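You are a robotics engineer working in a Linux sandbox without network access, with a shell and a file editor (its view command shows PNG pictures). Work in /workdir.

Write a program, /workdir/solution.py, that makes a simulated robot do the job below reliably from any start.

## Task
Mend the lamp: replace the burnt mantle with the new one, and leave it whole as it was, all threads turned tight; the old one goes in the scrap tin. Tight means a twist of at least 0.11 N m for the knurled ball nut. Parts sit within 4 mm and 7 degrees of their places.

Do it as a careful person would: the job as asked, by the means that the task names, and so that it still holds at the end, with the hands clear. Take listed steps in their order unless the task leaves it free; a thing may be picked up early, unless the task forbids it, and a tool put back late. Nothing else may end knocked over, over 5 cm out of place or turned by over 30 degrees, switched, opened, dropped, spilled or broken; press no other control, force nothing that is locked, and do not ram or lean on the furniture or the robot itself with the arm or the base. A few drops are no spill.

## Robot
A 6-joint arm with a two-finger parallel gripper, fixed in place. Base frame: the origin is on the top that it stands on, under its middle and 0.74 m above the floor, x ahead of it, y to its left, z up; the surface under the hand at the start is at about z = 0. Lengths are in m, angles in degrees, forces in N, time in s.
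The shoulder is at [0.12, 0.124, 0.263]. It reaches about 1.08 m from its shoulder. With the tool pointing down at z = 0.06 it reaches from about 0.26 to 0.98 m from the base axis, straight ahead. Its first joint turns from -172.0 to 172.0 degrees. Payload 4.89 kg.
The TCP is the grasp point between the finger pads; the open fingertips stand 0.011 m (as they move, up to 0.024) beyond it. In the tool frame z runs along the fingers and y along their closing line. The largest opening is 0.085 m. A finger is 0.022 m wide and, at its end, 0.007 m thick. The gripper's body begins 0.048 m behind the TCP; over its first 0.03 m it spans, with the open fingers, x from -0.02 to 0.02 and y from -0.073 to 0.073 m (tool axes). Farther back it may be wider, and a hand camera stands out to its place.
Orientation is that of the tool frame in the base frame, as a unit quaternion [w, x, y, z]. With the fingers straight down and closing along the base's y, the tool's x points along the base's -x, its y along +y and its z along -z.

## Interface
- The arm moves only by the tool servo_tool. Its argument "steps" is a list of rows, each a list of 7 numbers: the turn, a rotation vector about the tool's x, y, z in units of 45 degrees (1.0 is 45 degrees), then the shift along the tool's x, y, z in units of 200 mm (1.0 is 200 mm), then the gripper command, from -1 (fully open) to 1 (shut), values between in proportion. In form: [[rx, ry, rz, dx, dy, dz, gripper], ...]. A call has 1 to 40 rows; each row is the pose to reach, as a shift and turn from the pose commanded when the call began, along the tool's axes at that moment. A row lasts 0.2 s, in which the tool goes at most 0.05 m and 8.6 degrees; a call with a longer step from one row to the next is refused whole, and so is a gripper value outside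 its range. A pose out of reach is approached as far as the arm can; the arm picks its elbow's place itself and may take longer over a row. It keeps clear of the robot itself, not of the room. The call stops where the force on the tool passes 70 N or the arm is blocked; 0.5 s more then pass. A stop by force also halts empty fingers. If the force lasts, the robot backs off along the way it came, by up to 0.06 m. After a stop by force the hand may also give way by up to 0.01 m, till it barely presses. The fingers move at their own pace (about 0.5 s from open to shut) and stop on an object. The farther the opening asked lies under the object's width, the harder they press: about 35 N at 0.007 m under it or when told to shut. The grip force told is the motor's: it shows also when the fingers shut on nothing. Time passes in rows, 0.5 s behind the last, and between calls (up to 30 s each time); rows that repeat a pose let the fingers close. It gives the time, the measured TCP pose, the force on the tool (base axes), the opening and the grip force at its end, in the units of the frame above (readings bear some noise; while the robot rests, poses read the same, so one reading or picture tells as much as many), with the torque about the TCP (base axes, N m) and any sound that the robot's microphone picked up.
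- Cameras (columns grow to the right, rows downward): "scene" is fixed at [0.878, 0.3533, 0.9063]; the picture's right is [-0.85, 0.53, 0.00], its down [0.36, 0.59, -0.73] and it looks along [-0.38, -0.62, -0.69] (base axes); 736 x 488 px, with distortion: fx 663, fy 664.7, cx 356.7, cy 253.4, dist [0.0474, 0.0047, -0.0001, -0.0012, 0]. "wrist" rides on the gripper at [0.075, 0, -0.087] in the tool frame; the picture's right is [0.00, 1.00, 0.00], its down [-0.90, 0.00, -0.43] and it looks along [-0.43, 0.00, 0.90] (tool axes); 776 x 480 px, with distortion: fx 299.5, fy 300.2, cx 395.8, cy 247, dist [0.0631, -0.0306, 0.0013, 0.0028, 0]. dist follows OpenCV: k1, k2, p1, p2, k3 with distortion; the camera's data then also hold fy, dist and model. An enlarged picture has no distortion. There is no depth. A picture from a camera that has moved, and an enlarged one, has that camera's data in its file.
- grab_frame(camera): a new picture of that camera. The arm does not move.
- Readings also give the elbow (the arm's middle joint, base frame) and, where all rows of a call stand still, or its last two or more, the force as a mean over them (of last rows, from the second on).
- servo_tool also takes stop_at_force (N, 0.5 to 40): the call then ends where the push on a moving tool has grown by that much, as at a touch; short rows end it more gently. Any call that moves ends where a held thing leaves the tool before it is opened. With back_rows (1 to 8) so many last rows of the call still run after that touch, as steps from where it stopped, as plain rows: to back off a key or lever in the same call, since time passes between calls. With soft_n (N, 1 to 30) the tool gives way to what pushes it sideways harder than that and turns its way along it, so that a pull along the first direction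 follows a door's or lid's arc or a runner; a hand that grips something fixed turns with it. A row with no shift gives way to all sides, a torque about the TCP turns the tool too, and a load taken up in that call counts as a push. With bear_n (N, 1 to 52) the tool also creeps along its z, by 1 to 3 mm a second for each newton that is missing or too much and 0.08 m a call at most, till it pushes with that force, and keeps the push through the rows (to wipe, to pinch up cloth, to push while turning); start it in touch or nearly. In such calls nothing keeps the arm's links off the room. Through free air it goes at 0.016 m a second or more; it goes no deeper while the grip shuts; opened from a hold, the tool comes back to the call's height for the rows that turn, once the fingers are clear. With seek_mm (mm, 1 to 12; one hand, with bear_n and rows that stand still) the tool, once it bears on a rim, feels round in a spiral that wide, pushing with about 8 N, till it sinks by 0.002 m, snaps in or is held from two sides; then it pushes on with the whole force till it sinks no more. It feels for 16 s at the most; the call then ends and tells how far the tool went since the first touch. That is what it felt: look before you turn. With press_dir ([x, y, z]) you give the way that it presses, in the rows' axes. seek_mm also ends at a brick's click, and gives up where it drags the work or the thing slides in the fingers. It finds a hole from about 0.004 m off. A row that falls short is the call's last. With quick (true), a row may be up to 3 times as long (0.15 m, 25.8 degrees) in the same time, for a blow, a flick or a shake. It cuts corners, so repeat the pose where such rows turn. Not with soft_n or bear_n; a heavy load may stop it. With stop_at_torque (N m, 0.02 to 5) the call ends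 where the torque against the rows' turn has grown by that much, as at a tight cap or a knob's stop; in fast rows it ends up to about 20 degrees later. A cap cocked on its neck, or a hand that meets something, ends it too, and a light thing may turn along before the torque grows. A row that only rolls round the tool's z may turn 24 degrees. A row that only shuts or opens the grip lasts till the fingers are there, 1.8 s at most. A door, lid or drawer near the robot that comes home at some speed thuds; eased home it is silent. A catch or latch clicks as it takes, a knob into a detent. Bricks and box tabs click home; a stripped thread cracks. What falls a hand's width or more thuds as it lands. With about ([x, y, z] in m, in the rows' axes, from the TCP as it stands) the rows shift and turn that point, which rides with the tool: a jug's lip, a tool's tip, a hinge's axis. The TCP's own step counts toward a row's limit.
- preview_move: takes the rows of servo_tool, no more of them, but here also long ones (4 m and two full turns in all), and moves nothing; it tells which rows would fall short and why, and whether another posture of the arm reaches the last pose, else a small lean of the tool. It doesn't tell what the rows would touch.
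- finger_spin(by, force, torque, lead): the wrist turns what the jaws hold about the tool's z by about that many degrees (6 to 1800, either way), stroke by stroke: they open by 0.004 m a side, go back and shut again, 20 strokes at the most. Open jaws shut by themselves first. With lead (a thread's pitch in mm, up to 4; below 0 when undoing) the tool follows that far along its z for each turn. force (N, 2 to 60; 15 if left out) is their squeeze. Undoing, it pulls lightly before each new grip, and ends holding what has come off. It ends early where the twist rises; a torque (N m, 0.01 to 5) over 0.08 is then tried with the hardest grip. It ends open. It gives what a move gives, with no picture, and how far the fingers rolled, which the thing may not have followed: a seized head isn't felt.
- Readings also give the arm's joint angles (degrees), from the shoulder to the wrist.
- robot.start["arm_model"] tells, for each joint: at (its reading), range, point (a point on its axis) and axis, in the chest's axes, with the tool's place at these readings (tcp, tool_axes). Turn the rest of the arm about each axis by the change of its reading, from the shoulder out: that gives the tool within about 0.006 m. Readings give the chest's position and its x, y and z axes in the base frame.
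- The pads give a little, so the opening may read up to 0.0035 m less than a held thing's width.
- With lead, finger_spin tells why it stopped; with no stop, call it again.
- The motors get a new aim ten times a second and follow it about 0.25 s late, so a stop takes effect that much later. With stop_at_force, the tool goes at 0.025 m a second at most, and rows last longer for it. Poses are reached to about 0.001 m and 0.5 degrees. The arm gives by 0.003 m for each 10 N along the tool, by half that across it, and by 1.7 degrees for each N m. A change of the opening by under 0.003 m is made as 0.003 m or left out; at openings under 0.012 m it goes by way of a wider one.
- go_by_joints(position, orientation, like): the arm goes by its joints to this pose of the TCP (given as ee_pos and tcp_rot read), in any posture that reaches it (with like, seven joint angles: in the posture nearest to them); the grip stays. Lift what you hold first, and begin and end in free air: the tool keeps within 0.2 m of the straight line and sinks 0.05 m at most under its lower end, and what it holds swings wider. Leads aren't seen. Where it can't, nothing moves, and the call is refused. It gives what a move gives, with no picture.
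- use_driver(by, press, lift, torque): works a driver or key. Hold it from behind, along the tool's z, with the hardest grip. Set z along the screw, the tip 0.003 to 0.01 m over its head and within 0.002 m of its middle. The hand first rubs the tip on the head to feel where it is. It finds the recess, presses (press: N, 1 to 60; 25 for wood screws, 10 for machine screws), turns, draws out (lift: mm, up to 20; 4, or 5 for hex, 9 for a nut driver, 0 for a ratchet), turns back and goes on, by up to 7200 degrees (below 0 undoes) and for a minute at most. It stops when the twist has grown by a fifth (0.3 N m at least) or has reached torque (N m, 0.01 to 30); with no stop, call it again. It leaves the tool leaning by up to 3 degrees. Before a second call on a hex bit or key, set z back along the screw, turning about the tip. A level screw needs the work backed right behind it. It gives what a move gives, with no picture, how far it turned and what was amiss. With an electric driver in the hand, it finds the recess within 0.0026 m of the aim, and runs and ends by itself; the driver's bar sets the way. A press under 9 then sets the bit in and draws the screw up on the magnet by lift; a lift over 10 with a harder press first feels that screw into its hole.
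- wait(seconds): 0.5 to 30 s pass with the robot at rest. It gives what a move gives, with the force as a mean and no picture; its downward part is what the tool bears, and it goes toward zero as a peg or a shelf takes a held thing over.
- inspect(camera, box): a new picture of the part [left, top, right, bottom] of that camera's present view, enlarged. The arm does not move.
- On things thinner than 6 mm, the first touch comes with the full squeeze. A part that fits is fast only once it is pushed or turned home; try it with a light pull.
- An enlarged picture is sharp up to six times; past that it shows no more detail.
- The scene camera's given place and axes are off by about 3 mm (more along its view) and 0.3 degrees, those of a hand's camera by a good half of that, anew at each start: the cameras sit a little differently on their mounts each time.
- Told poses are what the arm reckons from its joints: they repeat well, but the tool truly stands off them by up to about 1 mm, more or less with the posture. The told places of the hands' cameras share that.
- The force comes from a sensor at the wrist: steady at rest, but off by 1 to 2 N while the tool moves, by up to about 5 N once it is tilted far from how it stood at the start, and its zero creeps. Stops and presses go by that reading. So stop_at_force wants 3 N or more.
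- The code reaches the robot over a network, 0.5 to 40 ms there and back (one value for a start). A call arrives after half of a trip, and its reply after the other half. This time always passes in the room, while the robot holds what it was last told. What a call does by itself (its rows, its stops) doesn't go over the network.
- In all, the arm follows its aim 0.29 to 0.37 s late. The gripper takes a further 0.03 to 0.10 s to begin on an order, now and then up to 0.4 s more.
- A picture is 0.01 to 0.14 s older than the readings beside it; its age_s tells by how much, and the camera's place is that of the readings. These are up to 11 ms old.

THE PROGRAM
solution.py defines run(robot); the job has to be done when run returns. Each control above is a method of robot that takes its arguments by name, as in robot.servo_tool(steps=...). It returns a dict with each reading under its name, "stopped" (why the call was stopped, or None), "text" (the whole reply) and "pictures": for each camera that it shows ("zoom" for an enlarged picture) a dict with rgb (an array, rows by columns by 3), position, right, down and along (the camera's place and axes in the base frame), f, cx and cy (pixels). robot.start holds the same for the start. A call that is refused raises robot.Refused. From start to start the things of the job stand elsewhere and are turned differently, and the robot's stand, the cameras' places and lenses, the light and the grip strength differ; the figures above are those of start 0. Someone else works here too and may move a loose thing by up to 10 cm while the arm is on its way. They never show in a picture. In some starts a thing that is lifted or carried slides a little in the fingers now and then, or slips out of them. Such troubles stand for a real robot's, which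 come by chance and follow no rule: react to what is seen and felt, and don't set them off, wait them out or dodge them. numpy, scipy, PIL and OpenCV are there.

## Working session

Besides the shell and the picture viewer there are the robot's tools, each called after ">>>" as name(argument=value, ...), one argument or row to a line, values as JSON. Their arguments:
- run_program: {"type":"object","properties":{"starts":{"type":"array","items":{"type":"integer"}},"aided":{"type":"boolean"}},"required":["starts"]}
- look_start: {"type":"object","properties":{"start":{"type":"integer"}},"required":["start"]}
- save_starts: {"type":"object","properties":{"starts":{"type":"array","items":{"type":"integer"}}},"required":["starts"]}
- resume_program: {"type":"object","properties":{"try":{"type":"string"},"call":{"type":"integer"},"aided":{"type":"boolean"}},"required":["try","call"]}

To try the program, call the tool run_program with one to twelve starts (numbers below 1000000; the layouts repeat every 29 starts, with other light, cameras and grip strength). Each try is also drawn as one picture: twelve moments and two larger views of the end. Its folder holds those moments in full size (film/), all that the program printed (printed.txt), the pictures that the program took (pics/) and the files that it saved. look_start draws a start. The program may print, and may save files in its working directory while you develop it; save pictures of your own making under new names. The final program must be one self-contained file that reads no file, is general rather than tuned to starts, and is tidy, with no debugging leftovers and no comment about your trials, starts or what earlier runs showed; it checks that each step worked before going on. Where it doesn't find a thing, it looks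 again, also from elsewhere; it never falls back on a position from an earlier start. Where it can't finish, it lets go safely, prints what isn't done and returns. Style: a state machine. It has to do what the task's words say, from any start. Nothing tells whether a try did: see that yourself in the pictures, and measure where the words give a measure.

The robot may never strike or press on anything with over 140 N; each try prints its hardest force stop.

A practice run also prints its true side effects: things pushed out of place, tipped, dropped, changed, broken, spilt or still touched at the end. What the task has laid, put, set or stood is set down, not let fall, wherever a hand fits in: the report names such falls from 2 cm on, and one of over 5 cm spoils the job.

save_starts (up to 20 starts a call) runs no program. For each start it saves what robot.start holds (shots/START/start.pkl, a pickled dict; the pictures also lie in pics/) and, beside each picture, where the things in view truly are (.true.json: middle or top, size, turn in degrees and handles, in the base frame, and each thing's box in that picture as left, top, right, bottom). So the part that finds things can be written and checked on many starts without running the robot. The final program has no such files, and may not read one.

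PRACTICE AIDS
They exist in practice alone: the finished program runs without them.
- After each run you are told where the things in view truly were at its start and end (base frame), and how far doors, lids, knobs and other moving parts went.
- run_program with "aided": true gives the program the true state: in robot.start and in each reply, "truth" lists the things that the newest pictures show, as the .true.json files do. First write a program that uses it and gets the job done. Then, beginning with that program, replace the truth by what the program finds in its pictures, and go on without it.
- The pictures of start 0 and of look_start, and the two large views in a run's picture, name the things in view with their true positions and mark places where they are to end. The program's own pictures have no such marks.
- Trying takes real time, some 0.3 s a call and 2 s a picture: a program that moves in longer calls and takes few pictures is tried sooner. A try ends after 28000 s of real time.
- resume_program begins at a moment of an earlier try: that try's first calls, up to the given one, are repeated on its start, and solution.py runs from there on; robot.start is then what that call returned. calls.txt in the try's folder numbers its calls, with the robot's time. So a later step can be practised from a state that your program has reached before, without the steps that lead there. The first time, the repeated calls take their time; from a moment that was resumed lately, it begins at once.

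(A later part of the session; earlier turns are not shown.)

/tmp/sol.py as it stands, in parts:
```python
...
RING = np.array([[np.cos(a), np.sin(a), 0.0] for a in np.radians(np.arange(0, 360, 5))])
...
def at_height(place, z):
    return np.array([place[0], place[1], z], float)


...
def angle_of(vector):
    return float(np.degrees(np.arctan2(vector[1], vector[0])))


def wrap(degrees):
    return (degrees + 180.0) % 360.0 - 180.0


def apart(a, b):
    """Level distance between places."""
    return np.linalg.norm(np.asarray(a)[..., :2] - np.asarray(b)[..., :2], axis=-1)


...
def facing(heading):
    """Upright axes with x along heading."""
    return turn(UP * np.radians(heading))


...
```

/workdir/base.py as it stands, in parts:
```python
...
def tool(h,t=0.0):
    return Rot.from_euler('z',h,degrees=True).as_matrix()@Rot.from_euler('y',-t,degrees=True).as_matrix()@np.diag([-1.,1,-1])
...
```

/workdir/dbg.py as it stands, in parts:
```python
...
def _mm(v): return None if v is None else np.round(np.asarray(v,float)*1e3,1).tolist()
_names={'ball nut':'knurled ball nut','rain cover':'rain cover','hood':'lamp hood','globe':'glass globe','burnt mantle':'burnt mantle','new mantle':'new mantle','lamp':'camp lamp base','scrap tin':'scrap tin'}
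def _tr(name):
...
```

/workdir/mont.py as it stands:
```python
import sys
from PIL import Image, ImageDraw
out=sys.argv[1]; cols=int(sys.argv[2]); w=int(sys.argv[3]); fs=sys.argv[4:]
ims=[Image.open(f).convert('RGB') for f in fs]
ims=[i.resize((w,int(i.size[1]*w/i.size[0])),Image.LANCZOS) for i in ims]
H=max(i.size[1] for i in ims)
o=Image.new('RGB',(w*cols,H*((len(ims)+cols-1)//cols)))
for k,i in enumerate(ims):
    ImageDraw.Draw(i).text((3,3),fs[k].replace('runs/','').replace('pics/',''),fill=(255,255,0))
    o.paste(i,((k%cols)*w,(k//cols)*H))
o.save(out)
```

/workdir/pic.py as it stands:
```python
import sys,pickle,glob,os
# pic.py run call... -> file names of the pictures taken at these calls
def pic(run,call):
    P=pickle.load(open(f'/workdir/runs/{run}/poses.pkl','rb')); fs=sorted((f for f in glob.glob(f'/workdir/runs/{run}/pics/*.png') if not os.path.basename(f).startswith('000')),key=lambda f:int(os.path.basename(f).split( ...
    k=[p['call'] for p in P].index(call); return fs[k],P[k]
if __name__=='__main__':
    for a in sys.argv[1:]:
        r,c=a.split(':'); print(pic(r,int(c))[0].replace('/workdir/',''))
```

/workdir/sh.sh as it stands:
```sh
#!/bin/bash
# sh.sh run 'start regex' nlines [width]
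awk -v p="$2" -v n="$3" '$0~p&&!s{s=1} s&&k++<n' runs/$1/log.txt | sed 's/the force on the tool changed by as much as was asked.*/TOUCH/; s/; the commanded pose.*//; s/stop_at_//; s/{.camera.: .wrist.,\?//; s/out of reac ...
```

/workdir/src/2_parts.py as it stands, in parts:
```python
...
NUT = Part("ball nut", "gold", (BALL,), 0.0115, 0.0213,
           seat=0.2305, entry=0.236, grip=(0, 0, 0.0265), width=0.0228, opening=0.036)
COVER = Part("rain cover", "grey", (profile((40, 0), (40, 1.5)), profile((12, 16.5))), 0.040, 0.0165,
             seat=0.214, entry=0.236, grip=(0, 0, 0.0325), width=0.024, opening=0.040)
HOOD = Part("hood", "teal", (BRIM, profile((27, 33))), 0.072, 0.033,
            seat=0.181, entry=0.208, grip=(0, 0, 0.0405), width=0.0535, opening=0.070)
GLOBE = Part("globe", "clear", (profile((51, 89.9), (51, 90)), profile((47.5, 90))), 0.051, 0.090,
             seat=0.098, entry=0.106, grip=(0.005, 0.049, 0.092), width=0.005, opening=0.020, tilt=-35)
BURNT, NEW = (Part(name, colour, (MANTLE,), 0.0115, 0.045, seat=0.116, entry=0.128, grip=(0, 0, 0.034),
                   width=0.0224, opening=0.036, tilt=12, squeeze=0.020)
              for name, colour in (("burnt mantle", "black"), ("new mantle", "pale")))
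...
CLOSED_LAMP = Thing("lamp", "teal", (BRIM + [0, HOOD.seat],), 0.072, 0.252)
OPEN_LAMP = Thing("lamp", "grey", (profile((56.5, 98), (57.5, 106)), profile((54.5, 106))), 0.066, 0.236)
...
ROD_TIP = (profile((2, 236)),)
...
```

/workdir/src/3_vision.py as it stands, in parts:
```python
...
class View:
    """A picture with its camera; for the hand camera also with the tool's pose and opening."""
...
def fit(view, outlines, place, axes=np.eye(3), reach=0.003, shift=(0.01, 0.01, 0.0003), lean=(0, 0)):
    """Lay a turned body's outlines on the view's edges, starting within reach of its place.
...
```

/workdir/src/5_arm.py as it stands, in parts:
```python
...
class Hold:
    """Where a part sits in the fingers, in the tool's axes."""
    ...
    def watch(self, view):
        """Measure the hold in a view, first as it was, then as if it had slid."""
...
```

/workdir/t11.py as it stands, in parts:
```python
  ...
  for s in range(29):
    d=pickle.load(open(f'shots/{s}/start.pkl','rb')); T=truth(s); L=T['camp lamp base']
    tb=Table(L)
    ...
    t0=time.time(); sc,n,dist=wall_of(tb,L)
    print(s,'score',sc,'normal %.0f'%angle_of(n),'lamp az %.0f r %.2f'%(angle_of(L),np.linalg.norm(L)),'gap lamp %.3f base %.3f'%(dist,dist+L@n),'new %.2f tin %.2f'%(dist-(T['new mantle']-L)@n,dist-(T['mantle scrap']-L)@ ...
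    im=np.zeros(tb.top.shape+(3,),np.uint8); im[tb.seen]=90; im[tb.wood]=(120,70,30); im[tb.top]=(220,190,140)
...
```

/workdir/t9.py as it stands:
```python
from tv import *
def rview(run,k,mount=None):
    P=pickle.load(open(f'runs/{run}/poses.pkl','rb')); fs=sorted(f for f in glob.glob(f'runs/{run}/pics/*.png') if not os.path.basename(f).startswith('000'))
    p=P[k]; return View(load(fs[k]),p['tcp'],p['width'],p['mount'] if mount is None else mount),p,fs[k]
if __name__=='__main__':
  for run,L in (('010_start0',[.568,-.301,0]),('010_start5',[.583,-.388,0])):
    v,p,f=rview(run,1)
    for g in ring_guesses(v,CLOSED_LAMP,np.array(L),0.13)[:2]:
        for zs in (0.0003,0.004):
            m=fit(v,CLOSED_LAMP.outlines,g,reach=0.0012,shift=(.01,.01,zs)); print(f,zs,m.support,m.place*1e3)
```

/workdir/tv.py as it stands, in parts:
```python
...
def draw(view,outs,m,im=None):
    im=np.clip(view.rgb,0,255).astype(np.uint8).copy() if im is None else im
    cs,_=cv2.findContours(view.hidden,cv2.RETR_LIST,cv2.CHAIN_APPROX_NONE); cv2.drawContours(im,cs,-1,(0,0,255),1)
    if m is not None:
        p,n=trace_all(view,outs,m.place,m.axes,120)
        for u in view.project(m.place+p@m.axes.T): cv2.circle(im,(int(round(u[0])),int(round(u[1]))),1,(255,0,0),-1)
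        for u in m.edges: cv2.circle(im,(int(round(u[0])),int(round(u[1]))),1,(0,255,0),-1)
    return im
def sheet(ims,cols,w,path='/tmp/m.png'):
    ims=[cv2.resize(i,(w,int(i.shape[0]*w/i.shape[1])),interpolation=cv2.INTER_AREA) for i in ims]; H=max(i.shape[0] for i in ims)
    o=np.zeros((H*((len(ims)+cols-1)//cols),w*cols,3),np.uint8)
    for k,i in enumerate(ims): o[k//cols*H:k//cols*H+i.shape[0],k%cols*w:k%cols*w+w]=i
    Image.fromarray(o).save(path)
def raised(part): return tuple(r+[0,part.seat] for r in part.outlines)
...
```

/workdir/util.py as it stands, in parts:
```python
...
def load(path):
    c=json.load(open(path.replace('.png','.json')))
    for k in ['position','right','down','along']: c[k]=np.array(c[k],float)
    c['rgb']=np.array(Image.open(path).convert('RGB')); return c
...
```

View /tmp/m.png

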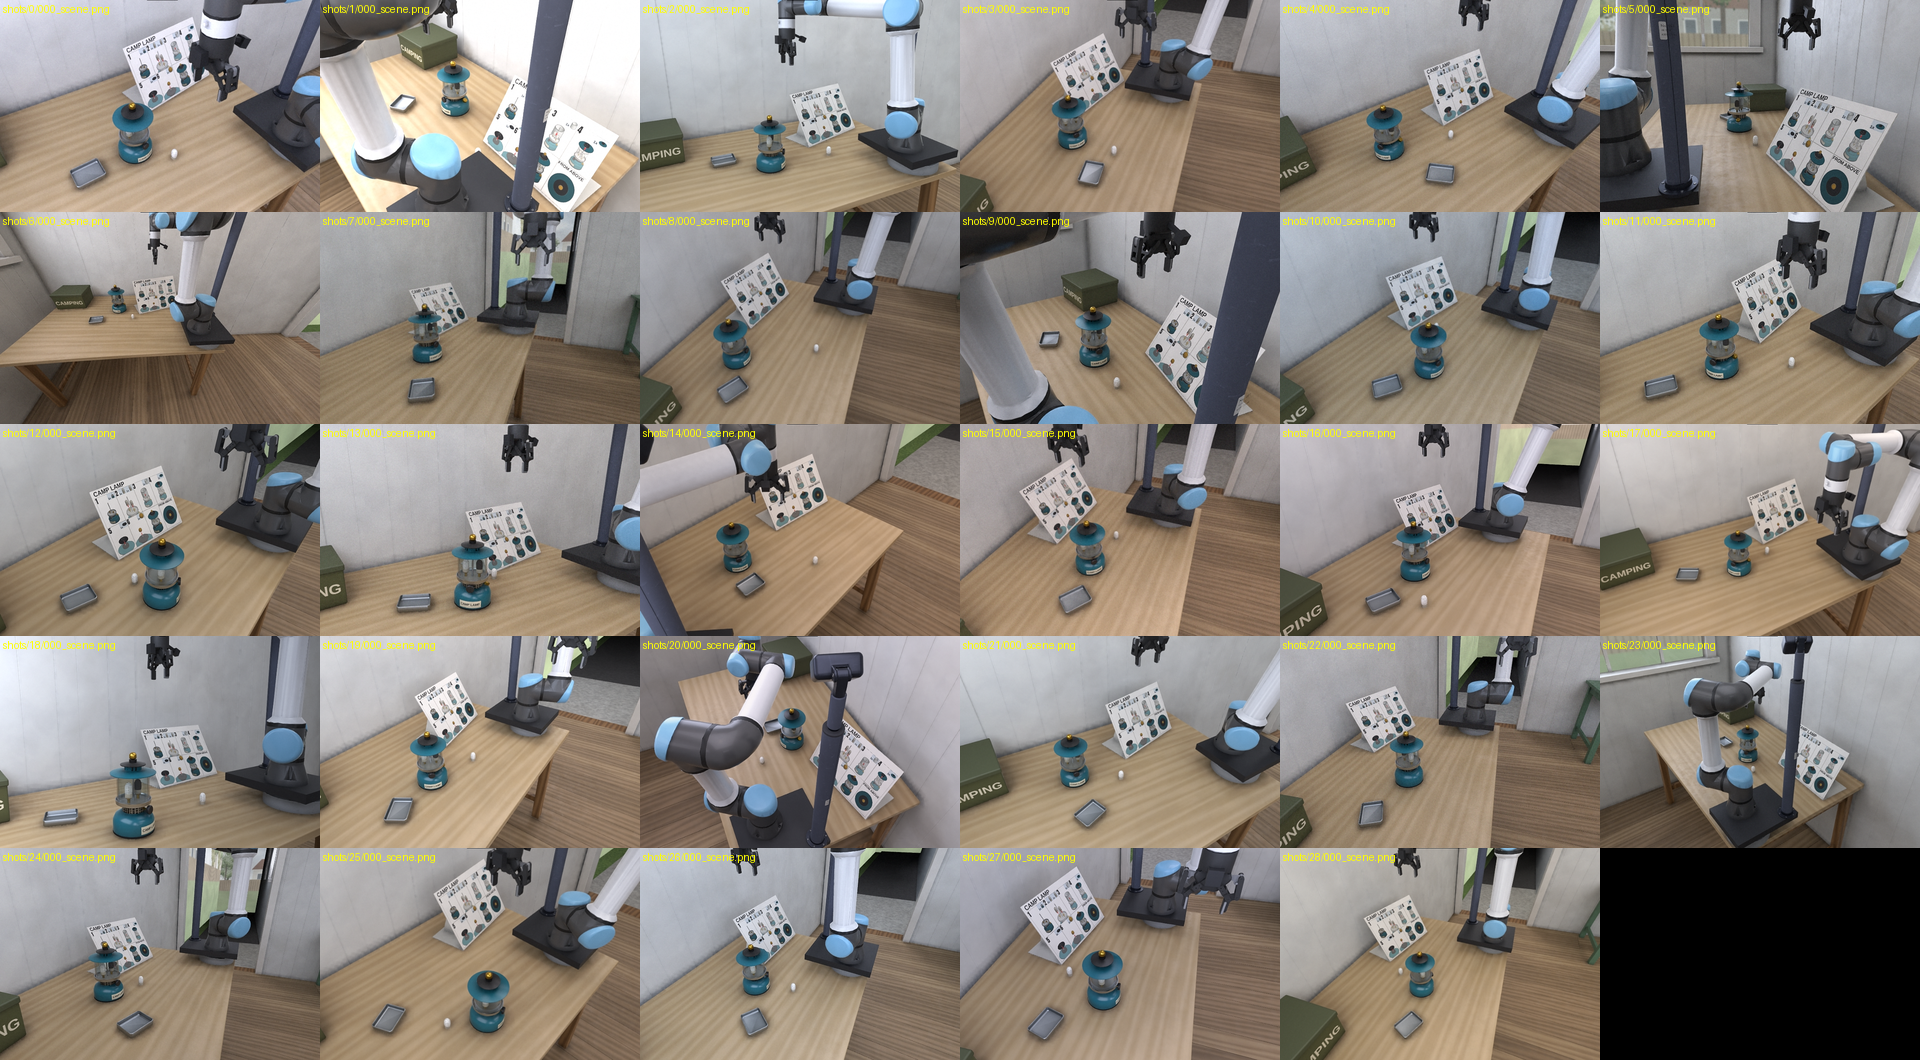

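```bash
cd /workdir && sed -i "s/T\['mantle scrap'\]/T.get('mantle scrap',L)/; s/T\['new mantle'\]/T.get('new mantle',L)/" t11.py && python t11.py
```

```text
0 score 1253 normal -90 lamp az -28 r 0.64 gap lamp 0.480 base 0.781 new 0.59 tin 0.49 
1 score 3038 normal -90 lamp az -36 r 0.63 gap lamp 0.350 base 0.721 new 0.47 tin 0.53 burnt dir -90
2 score 1030 normal -90 lamp az -24 r 0.66 gap lamp 0.510 base 0.778 new 0.52 tin 0.37 burnt dir -33
3 score 2140 normal -90 lamp az -32 r 0.64 gap lamp 0.390 base 0.726 new 0.60 tin 0.55 burnt dir -135
4 score 2200 normal -88 lamp az -30 r 0.83 gap lamp 0.367 base 0.797 new 0.49 tin 0.62 burnt dir -148
5 score 2519 normal -90 lamp az -34 r 0.70 gap lamp 0.390 base 0.778 new 0.34 tin 0.39 burnt dir -123
6 score 2862 normal -92 lamp az -33 r 0.81 gap lamp 0.363 base 0.790 new 0.52 tin 0.54 burnt dir -108
7 score 1018 normal -90 lamp az -29 r 0.64 gap lamp 0.470 base 0.780 new 0.42 tin 0.60 burnt dir -104
8 score 2009 normal -92 lamp az -33 r 0.79 gap lamp 0.342 base 0.759 new 0.68 tin 0.43 burnt dir -84
9 score 1802 normal -90 lamp az -30 r 0.68 gap lamp 0.450 base 0.786 new 0.47 tin 0.56 burnt dir -10
10 score 956 normal -90 lamp az -23 r 0.67 gap lamp 0.520 base 0.785 new 0.40 tin 0.43 
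11 score 2088 normal -92 lamp az -30 r 0.65 gap lamp 0.411 base 0.718 new 0.58 tin 0.36 burnt dir -152
12 score 581 normal -126 lamp az -17 r 0.63 gap lamp 0.606 base 0.402 new 0.51 tin 0.54 
13 score 1109 normal -124 lamp az -19 r 0.67 gap lamp 0.509 base 0.326 new 0.32 tin 0.54 burnt dir -96
14 score 2020 normal 45 lamp az -18 r 0.60 gap lamp 0.403 base 0.674 new 0.69 tin 0.56 burnt dir -118
15 score 1328 normal -93 lamp az -27 r 0.57 gap lamp 0.470 base 0.700 new 0.50 tin 0.51 burnt dir -132
16 score 1831 normal -88 lamp az -21 r 0.64 gap lamp 0.401 base 0.649 new 0.54 tin 0.39 burnt dir -89
17 score 1456 normal -90 lamp az -27 r 0.68 gap lamp 0.480 base 0.787 new 0.43 tin 0.40 burnt dir -143
18 score 538 normal -126 lamp az -13 r 0.66 gap lamp 0.615 base 0.356 new 0.38 tin 0.55 burnt dir -30
19 score 636 normal -90 lamp az -13 r 0.69 gap lamp 0.530 base 0.682 new 0.59 tin 0.55 burnt dir -133
20 score 2357 normal -90 lamp az -32 r 0.59 gap lamp 0.410 base 0.729 new 0.61 tin 0.46 burnt dir -88
21 score 3012 normal -2 lamp az 65 r 0.79 gap lamp 0.344 base 0.659 new 0.45 tin 0.57 burnt dir -98
22 score 1047 normal -92 lamp az -19 r 0.69 gap lamp 0.499 base 0.706 new 0.45 tin 0.45 burnt dir -26
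23 score 2201 normal -90 lamp az -34 r 0.64 gap lamp 0.420 base 0.775 new 0.48 tin 0.46 burnt dir -45
24 score 1870 normal -90 lamp az -30 r 0.79 gap lamp 0.390 base 0.784 new 0.48 tin 0.61 burnt dir -102
25 score 295 normal -129 lamp az -2 r 0.56 gap lamp 0.681 base 0.349 new 0.69 tin 0.63 
26 score 2085 normal -90 lamp az -45 r 0.54 gap lamp 0.400 base 0.778 new 0.58 tin 0.52 burnt dir -63
27 score 598 normal -141 lamp az -12 r 0.64 gap lamp 0.600 base 0.199 new 0.43 tin 0.64 
28 score 1258 normal -90 lamp az -27 r 0.63 gap lamp 0.490 base 0.779 new 0.33 tin 0.53 burnt dir -40
```

View /tmp/m.png

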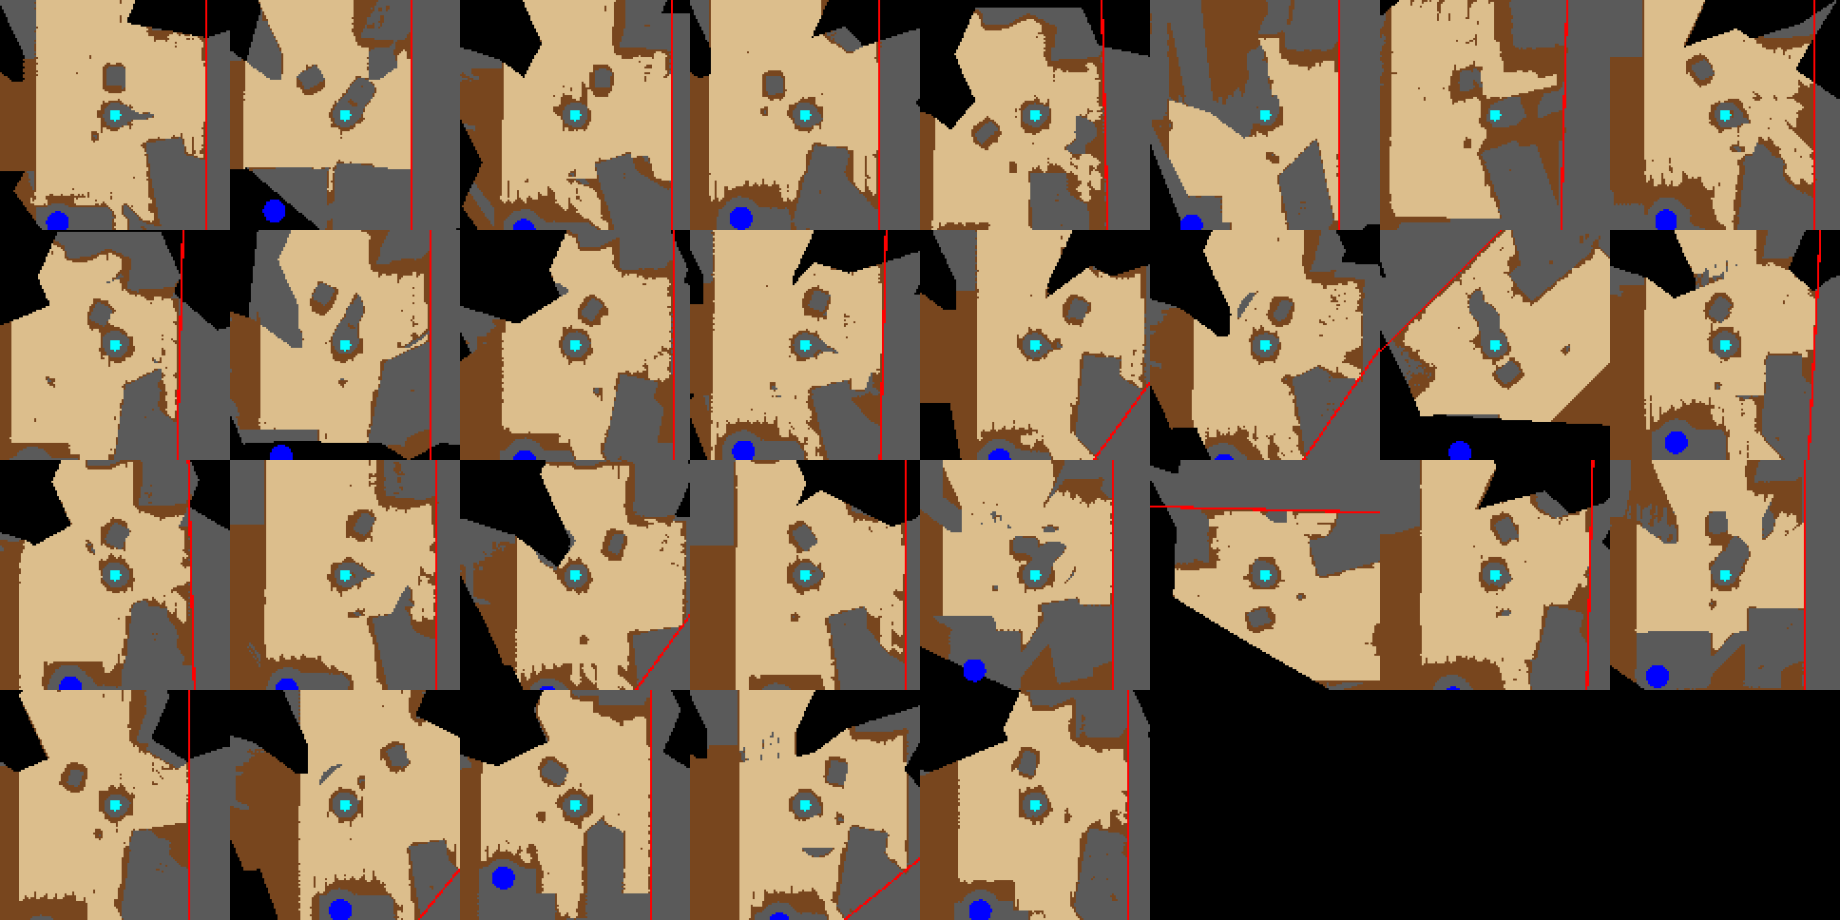

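```bash
cd /workdir && cat runs/012_start*/log.txt | grep preview | sed 's/#[0-9]*//; s/[0-9.]* m and [0-9.]* degrees.*//' | sort | uniq -c | sort -rn | head; grep -n "parking\|on table hood" runs/012_start22/log.txt | head; grep -n -A6 "== locate hood" runs/012_start22/log.txt | sed -n 10,22p | cut -c1-200; ./sh.sh 012_start4 '== pick globe call 2' 30 210
```

```text
    332    preview would fall short: row 2 (row 2: the arm would meet the robot's body; short by 
      2    preview would fall short: row 1, 2 (row 1: joint 3 at its end (1 is at the shoulder); short by 
69: parking ball nut [627.4, -4.1, 0.0] 127 room 0.070
100: parking rain cover [487.4, -84.1, 0.0] 96 room 0.070
130: parking hood [287.4, -164.1, 0.0] 96 room 0.070
161: parking globe [787.4, -44.1, 0.0] 96 room 0.070
310-  #211 preview would fall short: row 2 (row 2: the arm would meet the robot's body; short by 0.006 m and 0.0 degrees; no clear posture 
311-  #212 preview would fall short: row 2 (row 2: the arm would meet the robot's body; short by 0.006 m and 0.0 degrees; no clear posture 
312-  #213 preview would fall short: row 2 (row 2: the arm would meet the robot's body; short by 0.006 m and 0.0 degrees; no clear posture 
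313-  #214 preview would fall short: row 2 (row 2: the arm would meet the robot's body; short by 0.006 m and 0.0 degrees; no clear posture 
314-  #215 preview would fall short: row 2 (row 2: the arm would meet the robot's body; short by 0.006 m and 0.0 degrees; no clear posture 
315-  #216 preview would fall short: row 2 (row 2: the arm would meet the robot's body; short by 0.006 m and 0.0 degrees; no clear posture 
--
335:== locate hood call 233 t 431.8 wall 725
336-  #234 preview would fall short: row 2 (row 2: the arm would meet the robot's body; short by 0.006 m and 0.0 degrees; no clear posture 
337-  #235 preview would fall short: row 2 (row 2: the arm would meet the robot's body; short by 0.006 m and 0.0 degrees; no clear posture 
338-  #236 preview would fall short: row 2 (row 2: the arm would meet the robot's body; short by 0.006 m and 0.0 degrees; no clear posture 
339-  #237 preview would fall short: row 2 (row 2: the arm would meet the robot's body; short by 0.006 m and 0.0 degrees; no clear posture 
340-  #238 preview would fall short: row 2 (row 2: the arm would meet the robot's body; short by 0.006 m and 0.0 degrees; no clear posture 
== pick globe call 216 t 437.1 wall 685
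 stance globe -59 wanted -59 room 0.070
   #218 t 438.6 n 2  [484.1, -1.7, 310.0] j6 40.6 F [0.0, -0.5, -0.6] Tz 0.0 w 0.0203 0.1
   #219 t 440.5 n 6  [525.0, 31.4, 310.1] j6 30.5 F [0.3, 0.1, 0.8] Tz 0.1 w 0.0203 0.0
   #220 t 450.1 n 16 {'force': 6} [524.8, 32.0, 91.6] j6 30.5 F [0.5, -0.1, 1.4] Tz 0.09 w 0.0203 0.1
   #221 t 451.2 n 2  [524.8, 32.0, 91.5] j6 30.2 F [0.5, 0.5, 1.1] Tz 0.13 w 0.0203 0.0
   #222 t 452.4 n 2  [524.1, 31.3, 91.5] j6 30.0 F [0.0, -0.2, 1.4] Tz 0.08 w 0.0059 20.3
   #223 t 454.1 n 5 {'force': 8} [524.8, 31.4, 102.3] j6 30.0 F [-0.1, 0.6, -0.8] Tz 0.09 w 0.0059 20.5
   #224 t 457.0 n 11  [525.8, 31.8, 376.1] j6 30.4 F [0.0, 1.0, -1.3] Tz 0.1 w 0.0051 19.4
== seat globe call 224 t 457.0 wall 704
 stance globe 238 wanted 268 room 0.070
   #226 t 461.2 n 17  [544.9, -599.6, 376.9] j6 46.6 F [0.2, 1.0, -1.6] Tz -0.04 w 0.0051 19.3
   #227 t 462.2 n 2  [545.1, -599.7, 376.5] j6 46.6 F [0.3, 1.1, -1.5] Tz -0.03 w 0.0051 19.4
  #228 inspect  'box': [0, 25, 698, 457]} wall 716
  match globe [(0.43, 1.0), (0.51, 1.0)]
 hold globe False off nominal [0.1, 0.2, 0.5] lean [-0.1, 0.0] centre [506.2, -569.9, 330.0] ('T', [0.51, -0.563, 0.328], 85.0, 7, [0.274, 0.381])
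  match lamp [(0.38, 0.0), (0.34, 0.0), (0.27, 0.0), (0.34, 0.0)]
  match lamp [(0.56, 1.0), (0.84, 1.0), (0.59, 1.0), (0.56, 1.0)]
 lamp True [717.5, -409.4, 0.0] ('T', [0.717, -0.411, 0.118], 121.0, 0, [0.0, 0.236])
 stance globe 238 wanted 268 room 0.070
   #230 t 464.8 n 8  [757.0, -440.1, 375.5] j6 67.1 F [0.1, 0.0, -1.8] Tz 0.02 w 0.0051 19.7
   #231 t 472.4 n 13 {'force': 6} [756.1, -439.5, 207.8] j6 67.1 F [-0.1, 1.1, -0.9] Tz -0.05 w 0.0051 19.8
   #232 t 473.5 n 2  [756.3, -439.4, 207.5] j6 66.9 F [0.0, 1.1, -0.9] Tz -0.04 w 0.0051 18.9
   #233 t 474.6 n 2  [756.5, -439.5, 202.6] j6 66.6 F [0.8, 0.8, -0.8] Tz 0.02 w 0.0051 19.7
   #234 t 475.4 n 1  [756.5, -439.4, 202.4] j6 66.6 F [0.6, 0.7, -0.8] Tz 0.01 w 0.0051 19.3
   #235 t 476.3 n 1  [756.6, -439.5, 202.4] j6 66.6 F [0.7, 0.7, -0.8] Tz 0.02 w 0.0051 19.2
   #236 t 478.1 n 13 {'force': 4} [756.5, -439.3, 197.8] j6 66.6 F [-0.4, 0.2, -0.6] Tz -0.03 w 0.0051 19.7 stopped in row 6: TOUCH
   #237 t 479.2 n 2  [756.5, -439.5, 202.5] j6 66.6 F [0.7, 1.1, -1.7] Tz -0.01 w 0.0051 19.0
   #238 t 480.3 n 2  [755.1, -443.0, 202.6] j6 66.8 F [0.3, 1.0, -1.7] Tz -0.04 w 0.0051 19.8
   #239 t 481.1 n 1  [755.3, -442.7, 202.3] j6 66.8 F [0.1, 1.3, -1.6] Tz -0.06 w 0.0051 19.6
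```

```bash
cd /workdir && grep -h "hold globe" runs/012_start*/log.txt | cut -c1-190 | head -30;  grep -h -B2 "hold globe" runs/012_start0/log.txt | head -3; python mont.py /tmp/m.png 2 776 $(python pic.py 012_start4:228 012_start0:$(grep -B2 "hold globe" runs/012_start0/log.txt | grep -o '#[0-9]*' | head -1 | tr -d '#'))
```

```text
 hold globe True off nominal [-1.4, 0.1, 1.4] lean [0.1, 0.7] centre [773.3, -203.3, 331.6] ('T', [0.773, -0.203, 0.331], -169.0, 1, [0.285, 0.377])
 hold globe True off nominal [0.4, 0.2, 0.6] lean [-0.7, 0.8] centre [618.8, -128.2, 330.8] ('T', [0.619, -0.129, 0.331], 179.0, 1, [0.285, 0.377])
 hold globe True off nominal [0.0, 0.1, 1.2] lean [-0.3, 0.7] centre [783.0, -79.4, 331.6] ('T', [0.784, -0.081, 0.332], -148.0, 2, [0.285, 0.378])
 hold globe True off nominal [-1.2, 0.2, 0.6] lean [0.1, 0.8] centre [774.2, -80.9, 330.4] ('T', [0.774, -0.08, 0.33], -75.0, 1, [0.284, 0.377])
 hold globe True off nominal [-0.9, 0.3, 0.1] lean [0.2, 0.8] centre [178.4, 735.1, 331.3] ('T', [0.179, 0.735, 0.332], -102.0, 1, [0.286, 0.378])
 hold globe True off nominal [-0.0, -0.3, 2.0] lean [-0.2, 0.8] centre [808.4, -9.0, 332.2] ('T', [0.809, -0.009, 0.332], -118.0, 2, [0.285, 0.378])
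 hold globe False off nominal [0.1, 0.2, 0.5] lean [-0.1, 0.0] centre [506.2, -569.9, 330.0] ('T', [0.51, -0.563, 0.328], 85.0, 7, [0.274, 0.381])
 hold globe True off nominal [-2.1, 0.1, 0.2] lean [0.4, 0.1] centre [501.5, -561.0, 329.6] ('T', [0.5, -0.562, 0.33], 81.0, 1, [0.284, 0.377])
 hold globe True off nominal [-1.3, 0.2, 0.9] lean [0.1, 0.6] centre [755.2, -281.2, 330.8] ('T', [0.755, -0.282, 0.331], 140.0, 1, [0.285, 0.377])
  #293 inspect {'camera': 'wrist', 'box': [0, 34, 698, 466]} wall 875
  match globe [(0.96, 1.0), (0.96, 1.0)]
 hold globe True off nominal [-1.4, 0.1, 1.4] lean [0.1, 0.7] centre [773.3, -203.3, 331.6] ('T', [0.773, -0.203, 0.331], -169.0, 1, [0.285, 0.377])
```

View /tmp/m.png

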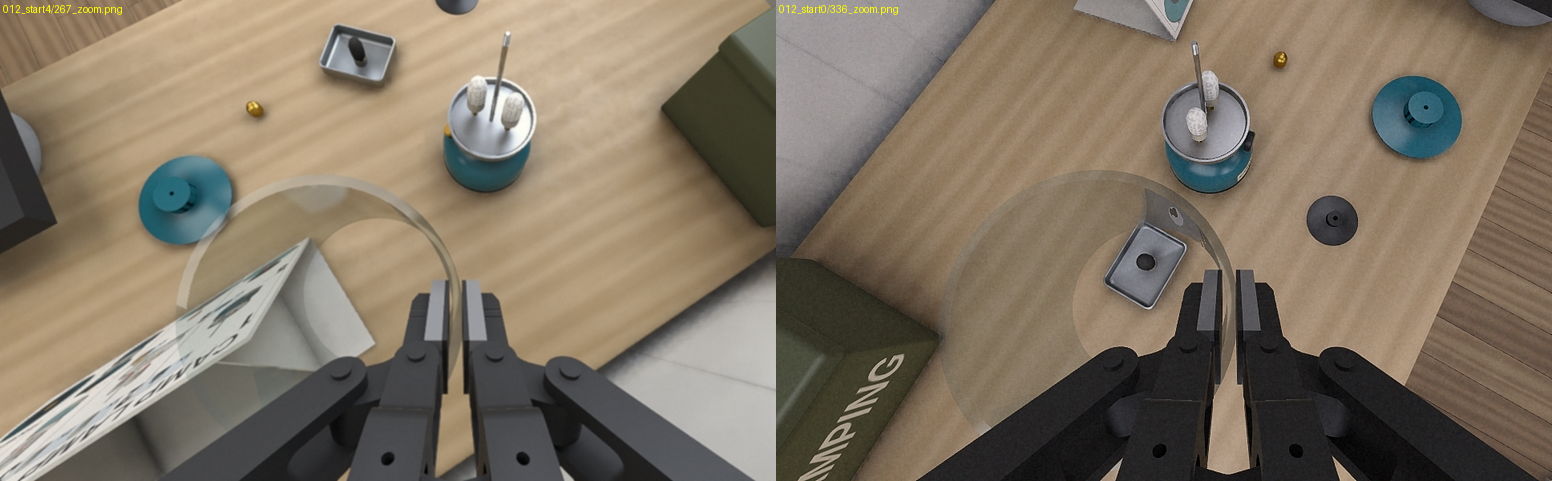

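```bash
cd /workdir && cat > t12.py <<'EOF'
from t10 import *
from pic import pic
import collections
def items():
  for s in (0,1,4,5,12,14,21,22):
    run=f'012_start{s}'; st=None; call=None; zoom=False
    for l in open(f'runs/{run}/log.txt'):
        if l.startswith('=='): st=' '.join(l.split()[1:l.split().index('call')])
        m=re.match(r'  #(\d+) (inspect|grab_frame)',l)
        if m: call=int(m.group(1)); zoom=m.group(2)=='inspect'
        if l.startswith(' lamp ') and zoom:
            f,p=pic(run,call); v=View(load(f),p['tcp'],p['width'],p['mount'])
            T=p['truth']; on=[n for n in ('glass globe','lamp hood','rain cover','knurled ball nut') if n in T and apart(T[n]['centre'],T['camp lamp base']['centre'])<0.01 and T[n]['centre'][2]<0.25]
            if p['hold']:
                h=Hold.__new__(Hold); h.part=[q for q in (NUT,COVER,HOOD,GLOBE,BURNT,NEW) if q.name==p['hold'][0]][0]; h.offset,h.axes=p['hold'][1:]; h.watch(v)
            yield s,call,st,v,at_height(T['camp lamp base']['centre'],0),len(on),p
if __name__=='__main__':
  R=collections.defaultdict(list); seen=collections.Counter()
  for s,call,st,v,L,on,p in items():
    key=(p['hold'][0] if p['hold'] else '-',on); seen[s,key]+=1
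    if seen[s,key]>2: continue
    for name,outs,reach in (('tray',OPEN_LAMP.outlines,.0015),('globe',raised(GLOBE),.0015),('brim',CLOSED_LAMP.outlines,.0015),('tip',ROD_TIP,.001)):
        if (name=='tray' and on>1) or (name=='globe' and on!=1) or (name=='brim' and on<2) or (name=='tip' and on>3): continue
        m=fit(v,outs,L,reach=reach); e=facing(angle_of(v.tool[:,1])-90).T@(m.place-L)*1e3
        R[key+(name,)].append((m.support,e[0],e[1]))
  for k in sorted(R):
    a=np.array(R[k]); print(k,len(a),'support min %.2f med %.2f'%(a[:,0].min(),np.median(a[:,0])),'ahead %.1f+-%.1f left %.1f+-%.1f max %.1f'%(a[:,1].mean(),a[:,1].std(),a[:,2].mean(),a[:,2].std(),np.hypot(a[:,1],a[:,2]).max()))
EOF
python t12.py
```

```text
('-', 0, 'tip') 16 support min 0.46 med 0.64 ahead 0.0+-0.4 left 0.1+-0.5 max 1.4
('-', 0, 'tray') 16 support min 0.45 med 0.99 ahead -0.0+-0.8 left 0.3+-0.6 max 1.9
('-', 1, 'globe') 16 support min 0.42 med 0.93 ahead 0.2+-1.1 left 0.2+-0.8 max 2.7
('-', 1, 'tip') 16 support min 0.52 med 0.68 ahead 0.1+-0.5 left 0.1+-0.5 max 1.4
('-', 1, 'tray') 16 support min 0.91 med 0.95 ahead 0.3+-0.7 left 0.2+-0.8 max 1.9
('-', 2, 'brim') 11 support min 0.99 med 1.00 ahead 0.3+-0.7 left -0.6+-0.8 max 2.0
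('-', 2, 'tip') 11 support min 0.51 med 0.67 ahead -0.1+-0.3 left -0.4+-0.2 max 0.7
('-', 3, 'brim') 11 support min 0.99 med 1.00 ahead 0.3+-0.9 left -0.3+-0.7 max 1.9
('-', 3, 'tip') 11 support min 0.47 med 0.70 ahead -0.2+-0.3 left -0.2+-0.2 max 0.8
('-', 4, 'brim') 11 support min 0.25 med 1.00 ahead 0.0+-0.7 left -0.1+-0.6 max 1.5
('ball nut', 3, 'brim') 3 support min 1.00 med 1.00 ahead -1.2+-0.3 left -0.4+-0.7 max 1.7
('ball nut', 3, 'tip') 3 support min 0.59 med 0.70 ahead -0.4+-0.4 left -0.4+-0.5 max 1.0
('globe', 0, 'tip') 9 support min 0.61 med 0.89 ahead 0.6+-1.3 left -0.0+-0.7 max 2.2
('globe', 0, 'tray') 9 support min 0.58 med 0.72 ahead 0.4+-0.8 left 0.3+-0.9 max 2.3
('hood', 1, 'globe') 11 support min 0.95 med 1.00 ahead 0.9+-1.6 left -0.5+-0.5 max 2.7
('hood', 1, 'tip') 11 support min 0.56 med 0.68 ahead -0.2+-0.5 left -0.3+-0.2 max 1.2
('hood', 1, 'tray') 11 support min 0.81 med 0.95 ahead 0.5+-0.8 left -0.9+-0.6 max 1.8
('new mantle', 0, 'tip') 12 support min 0.66 med 0.96 ahead -0.3+-0.6 left 0.3+-0.4 max 1.4
('new mantle', 0, 'tray') 12 support min 0.93 med 0.94 ahead 0.1+-0.7 left 0.5+-0.7 max 1.5
('rain cover', 2, 'brim') 3 support min 1.00 med 1.00 ahead 0.3+-0.9 left -1.3+-0.3 max 1.9
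('rain cover', 2, 'tip') 3 support min 0.63 med 0.70 ahead -0.2+-0.7 left -0.1+-0.7 max 1.3
```

```bash
cd /workdir && cat > t13.py <<'EOF'
from t12 import *
ims=[]
for s,call,st,v,L,on,p in items():
    if p['hold'] and p['hold'][0]!='globe': continue
    for name,outs in (('tray',OPEN_LAMP.outlines),('globe',raised(GLOBE)),('brim',CLOSED_LAMP.outlines)):
        if (name=='tray' and on>1) or (name=='globe' and on!=1) or (name=='brim' and on<2): continue
        m=fit(v,outs,L,reach=.0015)
        if m.support<0.62:
            print(s,call,st,name,on,'%.2f'%m.support,(m.place-L)*1e3); ims.append(draw(v,outs,m))
sheet(ims[:6],3,620)
EOF
python t13.py
```

```text
4 228 seat globe tray 0 0.58 [ 0.36  0.38 -0.02]
4 327 seat globe tray 0 0.60 [ 0.42  0.34 -0.03]
12 184 locate new mantle tray 0 0.45 [ 0.52 -0.98 -0.02]
12 213 locate globe globe 1 0.42 [ 0.07 -0.72 -0.01]
14 436 locate ball nut brim 4 0.25 [-0.52  0.15 -0.02]
```

View /tmp/m.png

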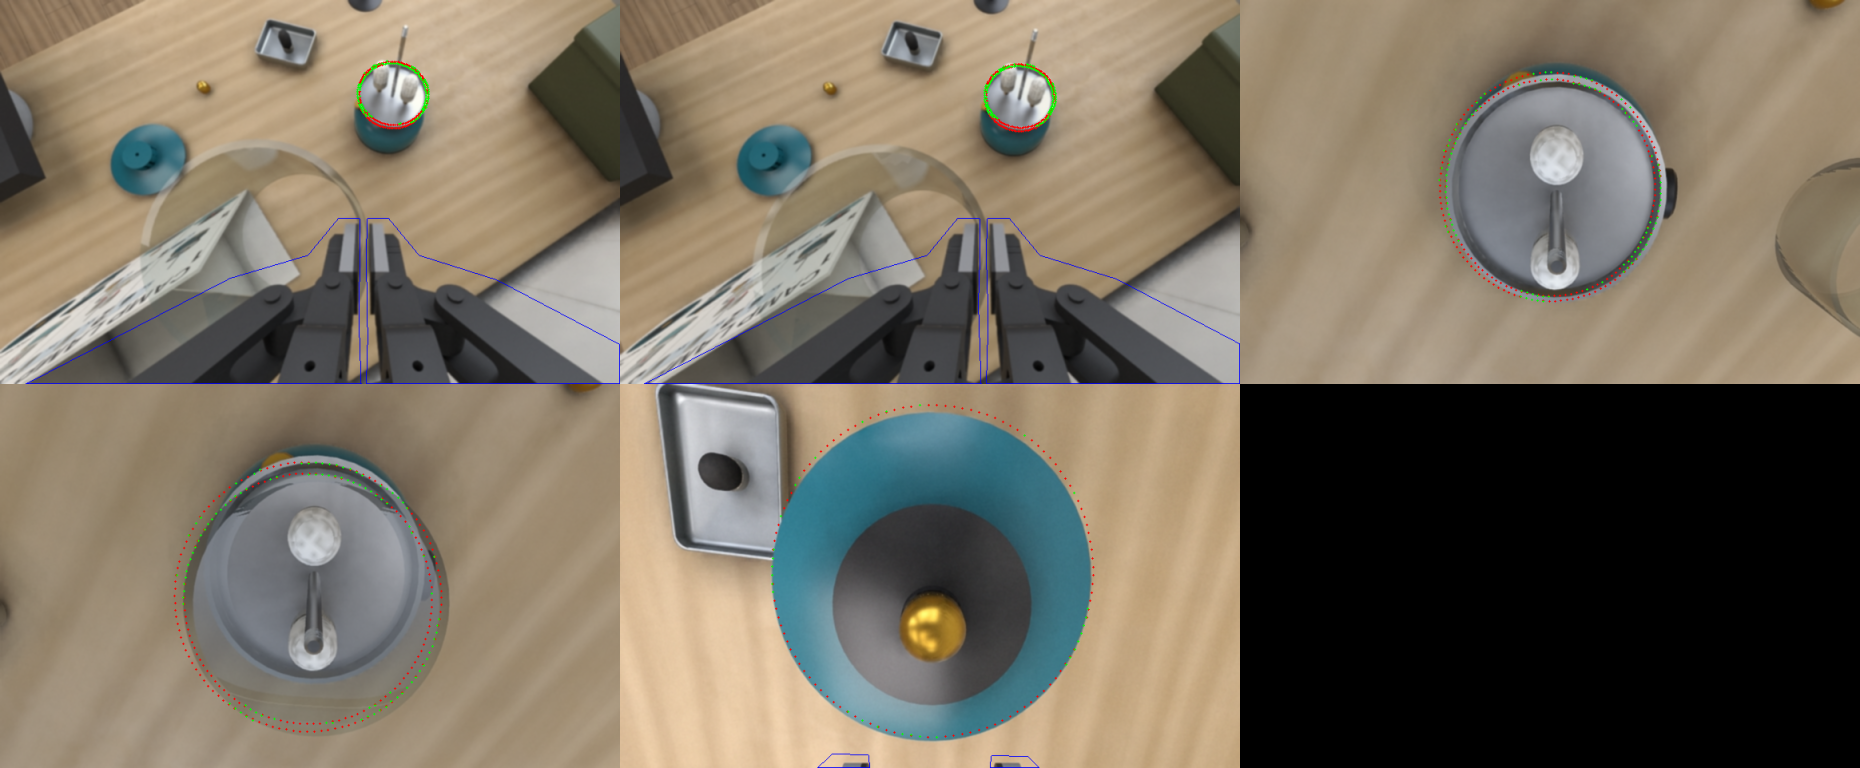

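```bash
cd /workdir && cat > t14.py <<'EOF'
from t12 import *
last=None
for s,call,st,v,L,on,p in items():
    if s!=last: print('\nstart',s,'mount',p['mount'][:3]*1e3,np.degrees(p['mount'][3:]),'L',L); last=s; n=0
    n+=1
    if n>13: continue
    outs=CLOSED_LAMP.outlines if on>1 else OPEN_LAMP.outlines
    m=max((fit(v,outs,L+d,reach=.0015) for d in [np.zeros(3)]+list(RING[::12]*0.002)),key=lambda m:m.support)
    h=angle_of(v.tool[:,1])-90; e=(m.place-L)*1e3
    print('[%s%d h%.0f %.1f,%.1f]'%('*' if p['hold'] else '',on,wrap(h),e[0],e[1]),end=' ')
EOF
python t14.py
```

```text
start 0 mount [ 0.13 -0.02  3.01] [-0.05 -0.27 -0.29] L [ 0.57 -0.3   0.  ]
[4 h-118 0.1,-0.3] [3 h56 0.4,-0.1] [2 h56 0.5,-0.1] [1 h56 0.2,0.1] [0 h56 0.5,0.0] [*0 h14 0.8,-0.4] [0 h14 0.7,-0.2] [*0 h14 0.6,-0.0] [0 h14 0.7,-0.0] [*0 h14 0.8,-0.2] [0 h14 0.6,0.0] [*0 h14 0.6,0.0] [*0 h14 0.8,-0.1] 
start 1 mount [ 2.66 -0.51 -0.43] [-0.24 -0.08 -0.41] L [ 0.51 -0.37  0.  ]
[4 h-126 -1.0,0.5] [3 h77 -1.0,0.8] [2 h77 -0.7,0.9] [1 h77 -1.3,1.1] [0 h-13 -1.1,1.1] [*0 h-1 -1.1,1.0] [*0 h-1 -1.2,1.0] [0 h-0 -1.2,1.0] [*0 h75 -0.8,0.3] [1 h75 -1.3,1.2] 
start 4 mount [-0.32 -0.33  2.6 ] [-0.07 -0.26 -0.39] L [ 0.72 -0.41  0.  ]
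[4 h-120 0.6,0.7] [3 h118 0.9,1.3] [2 h118 1.2,1.5] [1 h158 0.4,1.0] [0 h-109 0.6,0.4] [*0 h-58 0.9,0.7] [0 h-59 0.9,0.6] [*0 h-59 1.0,0.6] [0 h-59 1.3,0.8] [*0 h-122 1.3,1.5] [*0 h-121 1.3,1.5] [1 h-121 0.7,0.7] [*1 h-151 0.0,1.5] 
start 5 mount [-1.19 -1.18  2.33] [ 0.03 -0.19 -0.4 ] L [ 0.58 -0.39  0.  ]
[4 h-124 0.6,0.2] [3 h81 0.7,0.1] [2 h52 0.8,0.0] [1 h52 0.7,0.6] [0 h-8 1.1,0.4] [*0 h-35 1.1,0.2] [0 h-33 1.1,0.3] [*0 h27 1.6,0.9] [1 h27 0.9,0.5] [*1 h45 1.2,0.2] [*1 h45 1.3,0.3] [*1 h45 1.4,0.6] [*1 h45 1.4,0.1] 
start 12 mount [-1.48 -1.1  -0.49] [ 0.16 -0.03 -0.83] L [ 0.61 -0.19  0.  ]
[4 h-108 -0.6,1.4] [3 h97 -0.2,1.9] [2 h168 -0.4,2.0] [1 h128 -0.7,1.8] [0 h127 -0.9,1.6] [*0 h31 -0.0,1.5] [0 h33 -0.5,2.0] [*0 h33 -0.5,2.2] [1 h33 -0.4,1.9] [*1 h63 0.7,1.6] [*1 h63 0.5,1.7] [*1 h63 0.2,1.8] [*1 h63 0.5,1.4] 
start 14 mount [ 0.11 -0.04  0.96] [-0.11 -0.23 -0.7 ] L [ 0.57 -0.18  0.  ]
[4 h-108 -0.1,-1.0] [3 h96 -0.2,-1.0] [2 h66 -0.1,-0.8] [1 h65 -0.1,-0.8] [0 h125 -0.7,-0.9] [*0 h107 -0.1,-0.7] [0 h108 -0.4,-0.8] [*0 h32 -1.9,-2.0] [1 h33 -0.0,-0.6] [*1 h33 0.7,-1.6] [2 h32 0.4,-1.7] [*2 h62 0.9,-1.7] [3 h62 0.5,-1.6] 
start 21 mount [-0.94  0.45  2.23] [-0.18 -0.18 -0.57] L [0.33 0.72 0.  ]
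[4 h155 0.3,0.5] [3 h-141 0.6,0.4] [2 h-149 0.8,0.5] [1 h-149 0.3,0.1] [0 h-164 0.5,0.3] [0 h-144 0.3,0.2] [*0 h81 0.4,0.8] [*0 h81 0.6,0.8] [*0 h82 0.6,1.0] [*0 h81 0.6,0.9] [0 h82 0.2,0.7] [*0 h130 -1.6,0.5] [1 h130 0.1,0.9] 
start 22 mount [-1.   -3.08  1.8 ] [-0.08 -0.2  -0.03] L [ 0.65 -0.22  0.  ]
[4 h-109 -0.5,-0.4] [3 h126 -0.5,0.4] [2 h96 -0.4,0.6] [1 h96 -0.9,0.5] [0 h96 -0.6,0.4] [*0 h63 -0.7,0.2] [0 h64 -0.8,0.5] [*0 h63 -0.4,0.0] [1 h64 -0.7,0.4] 
```

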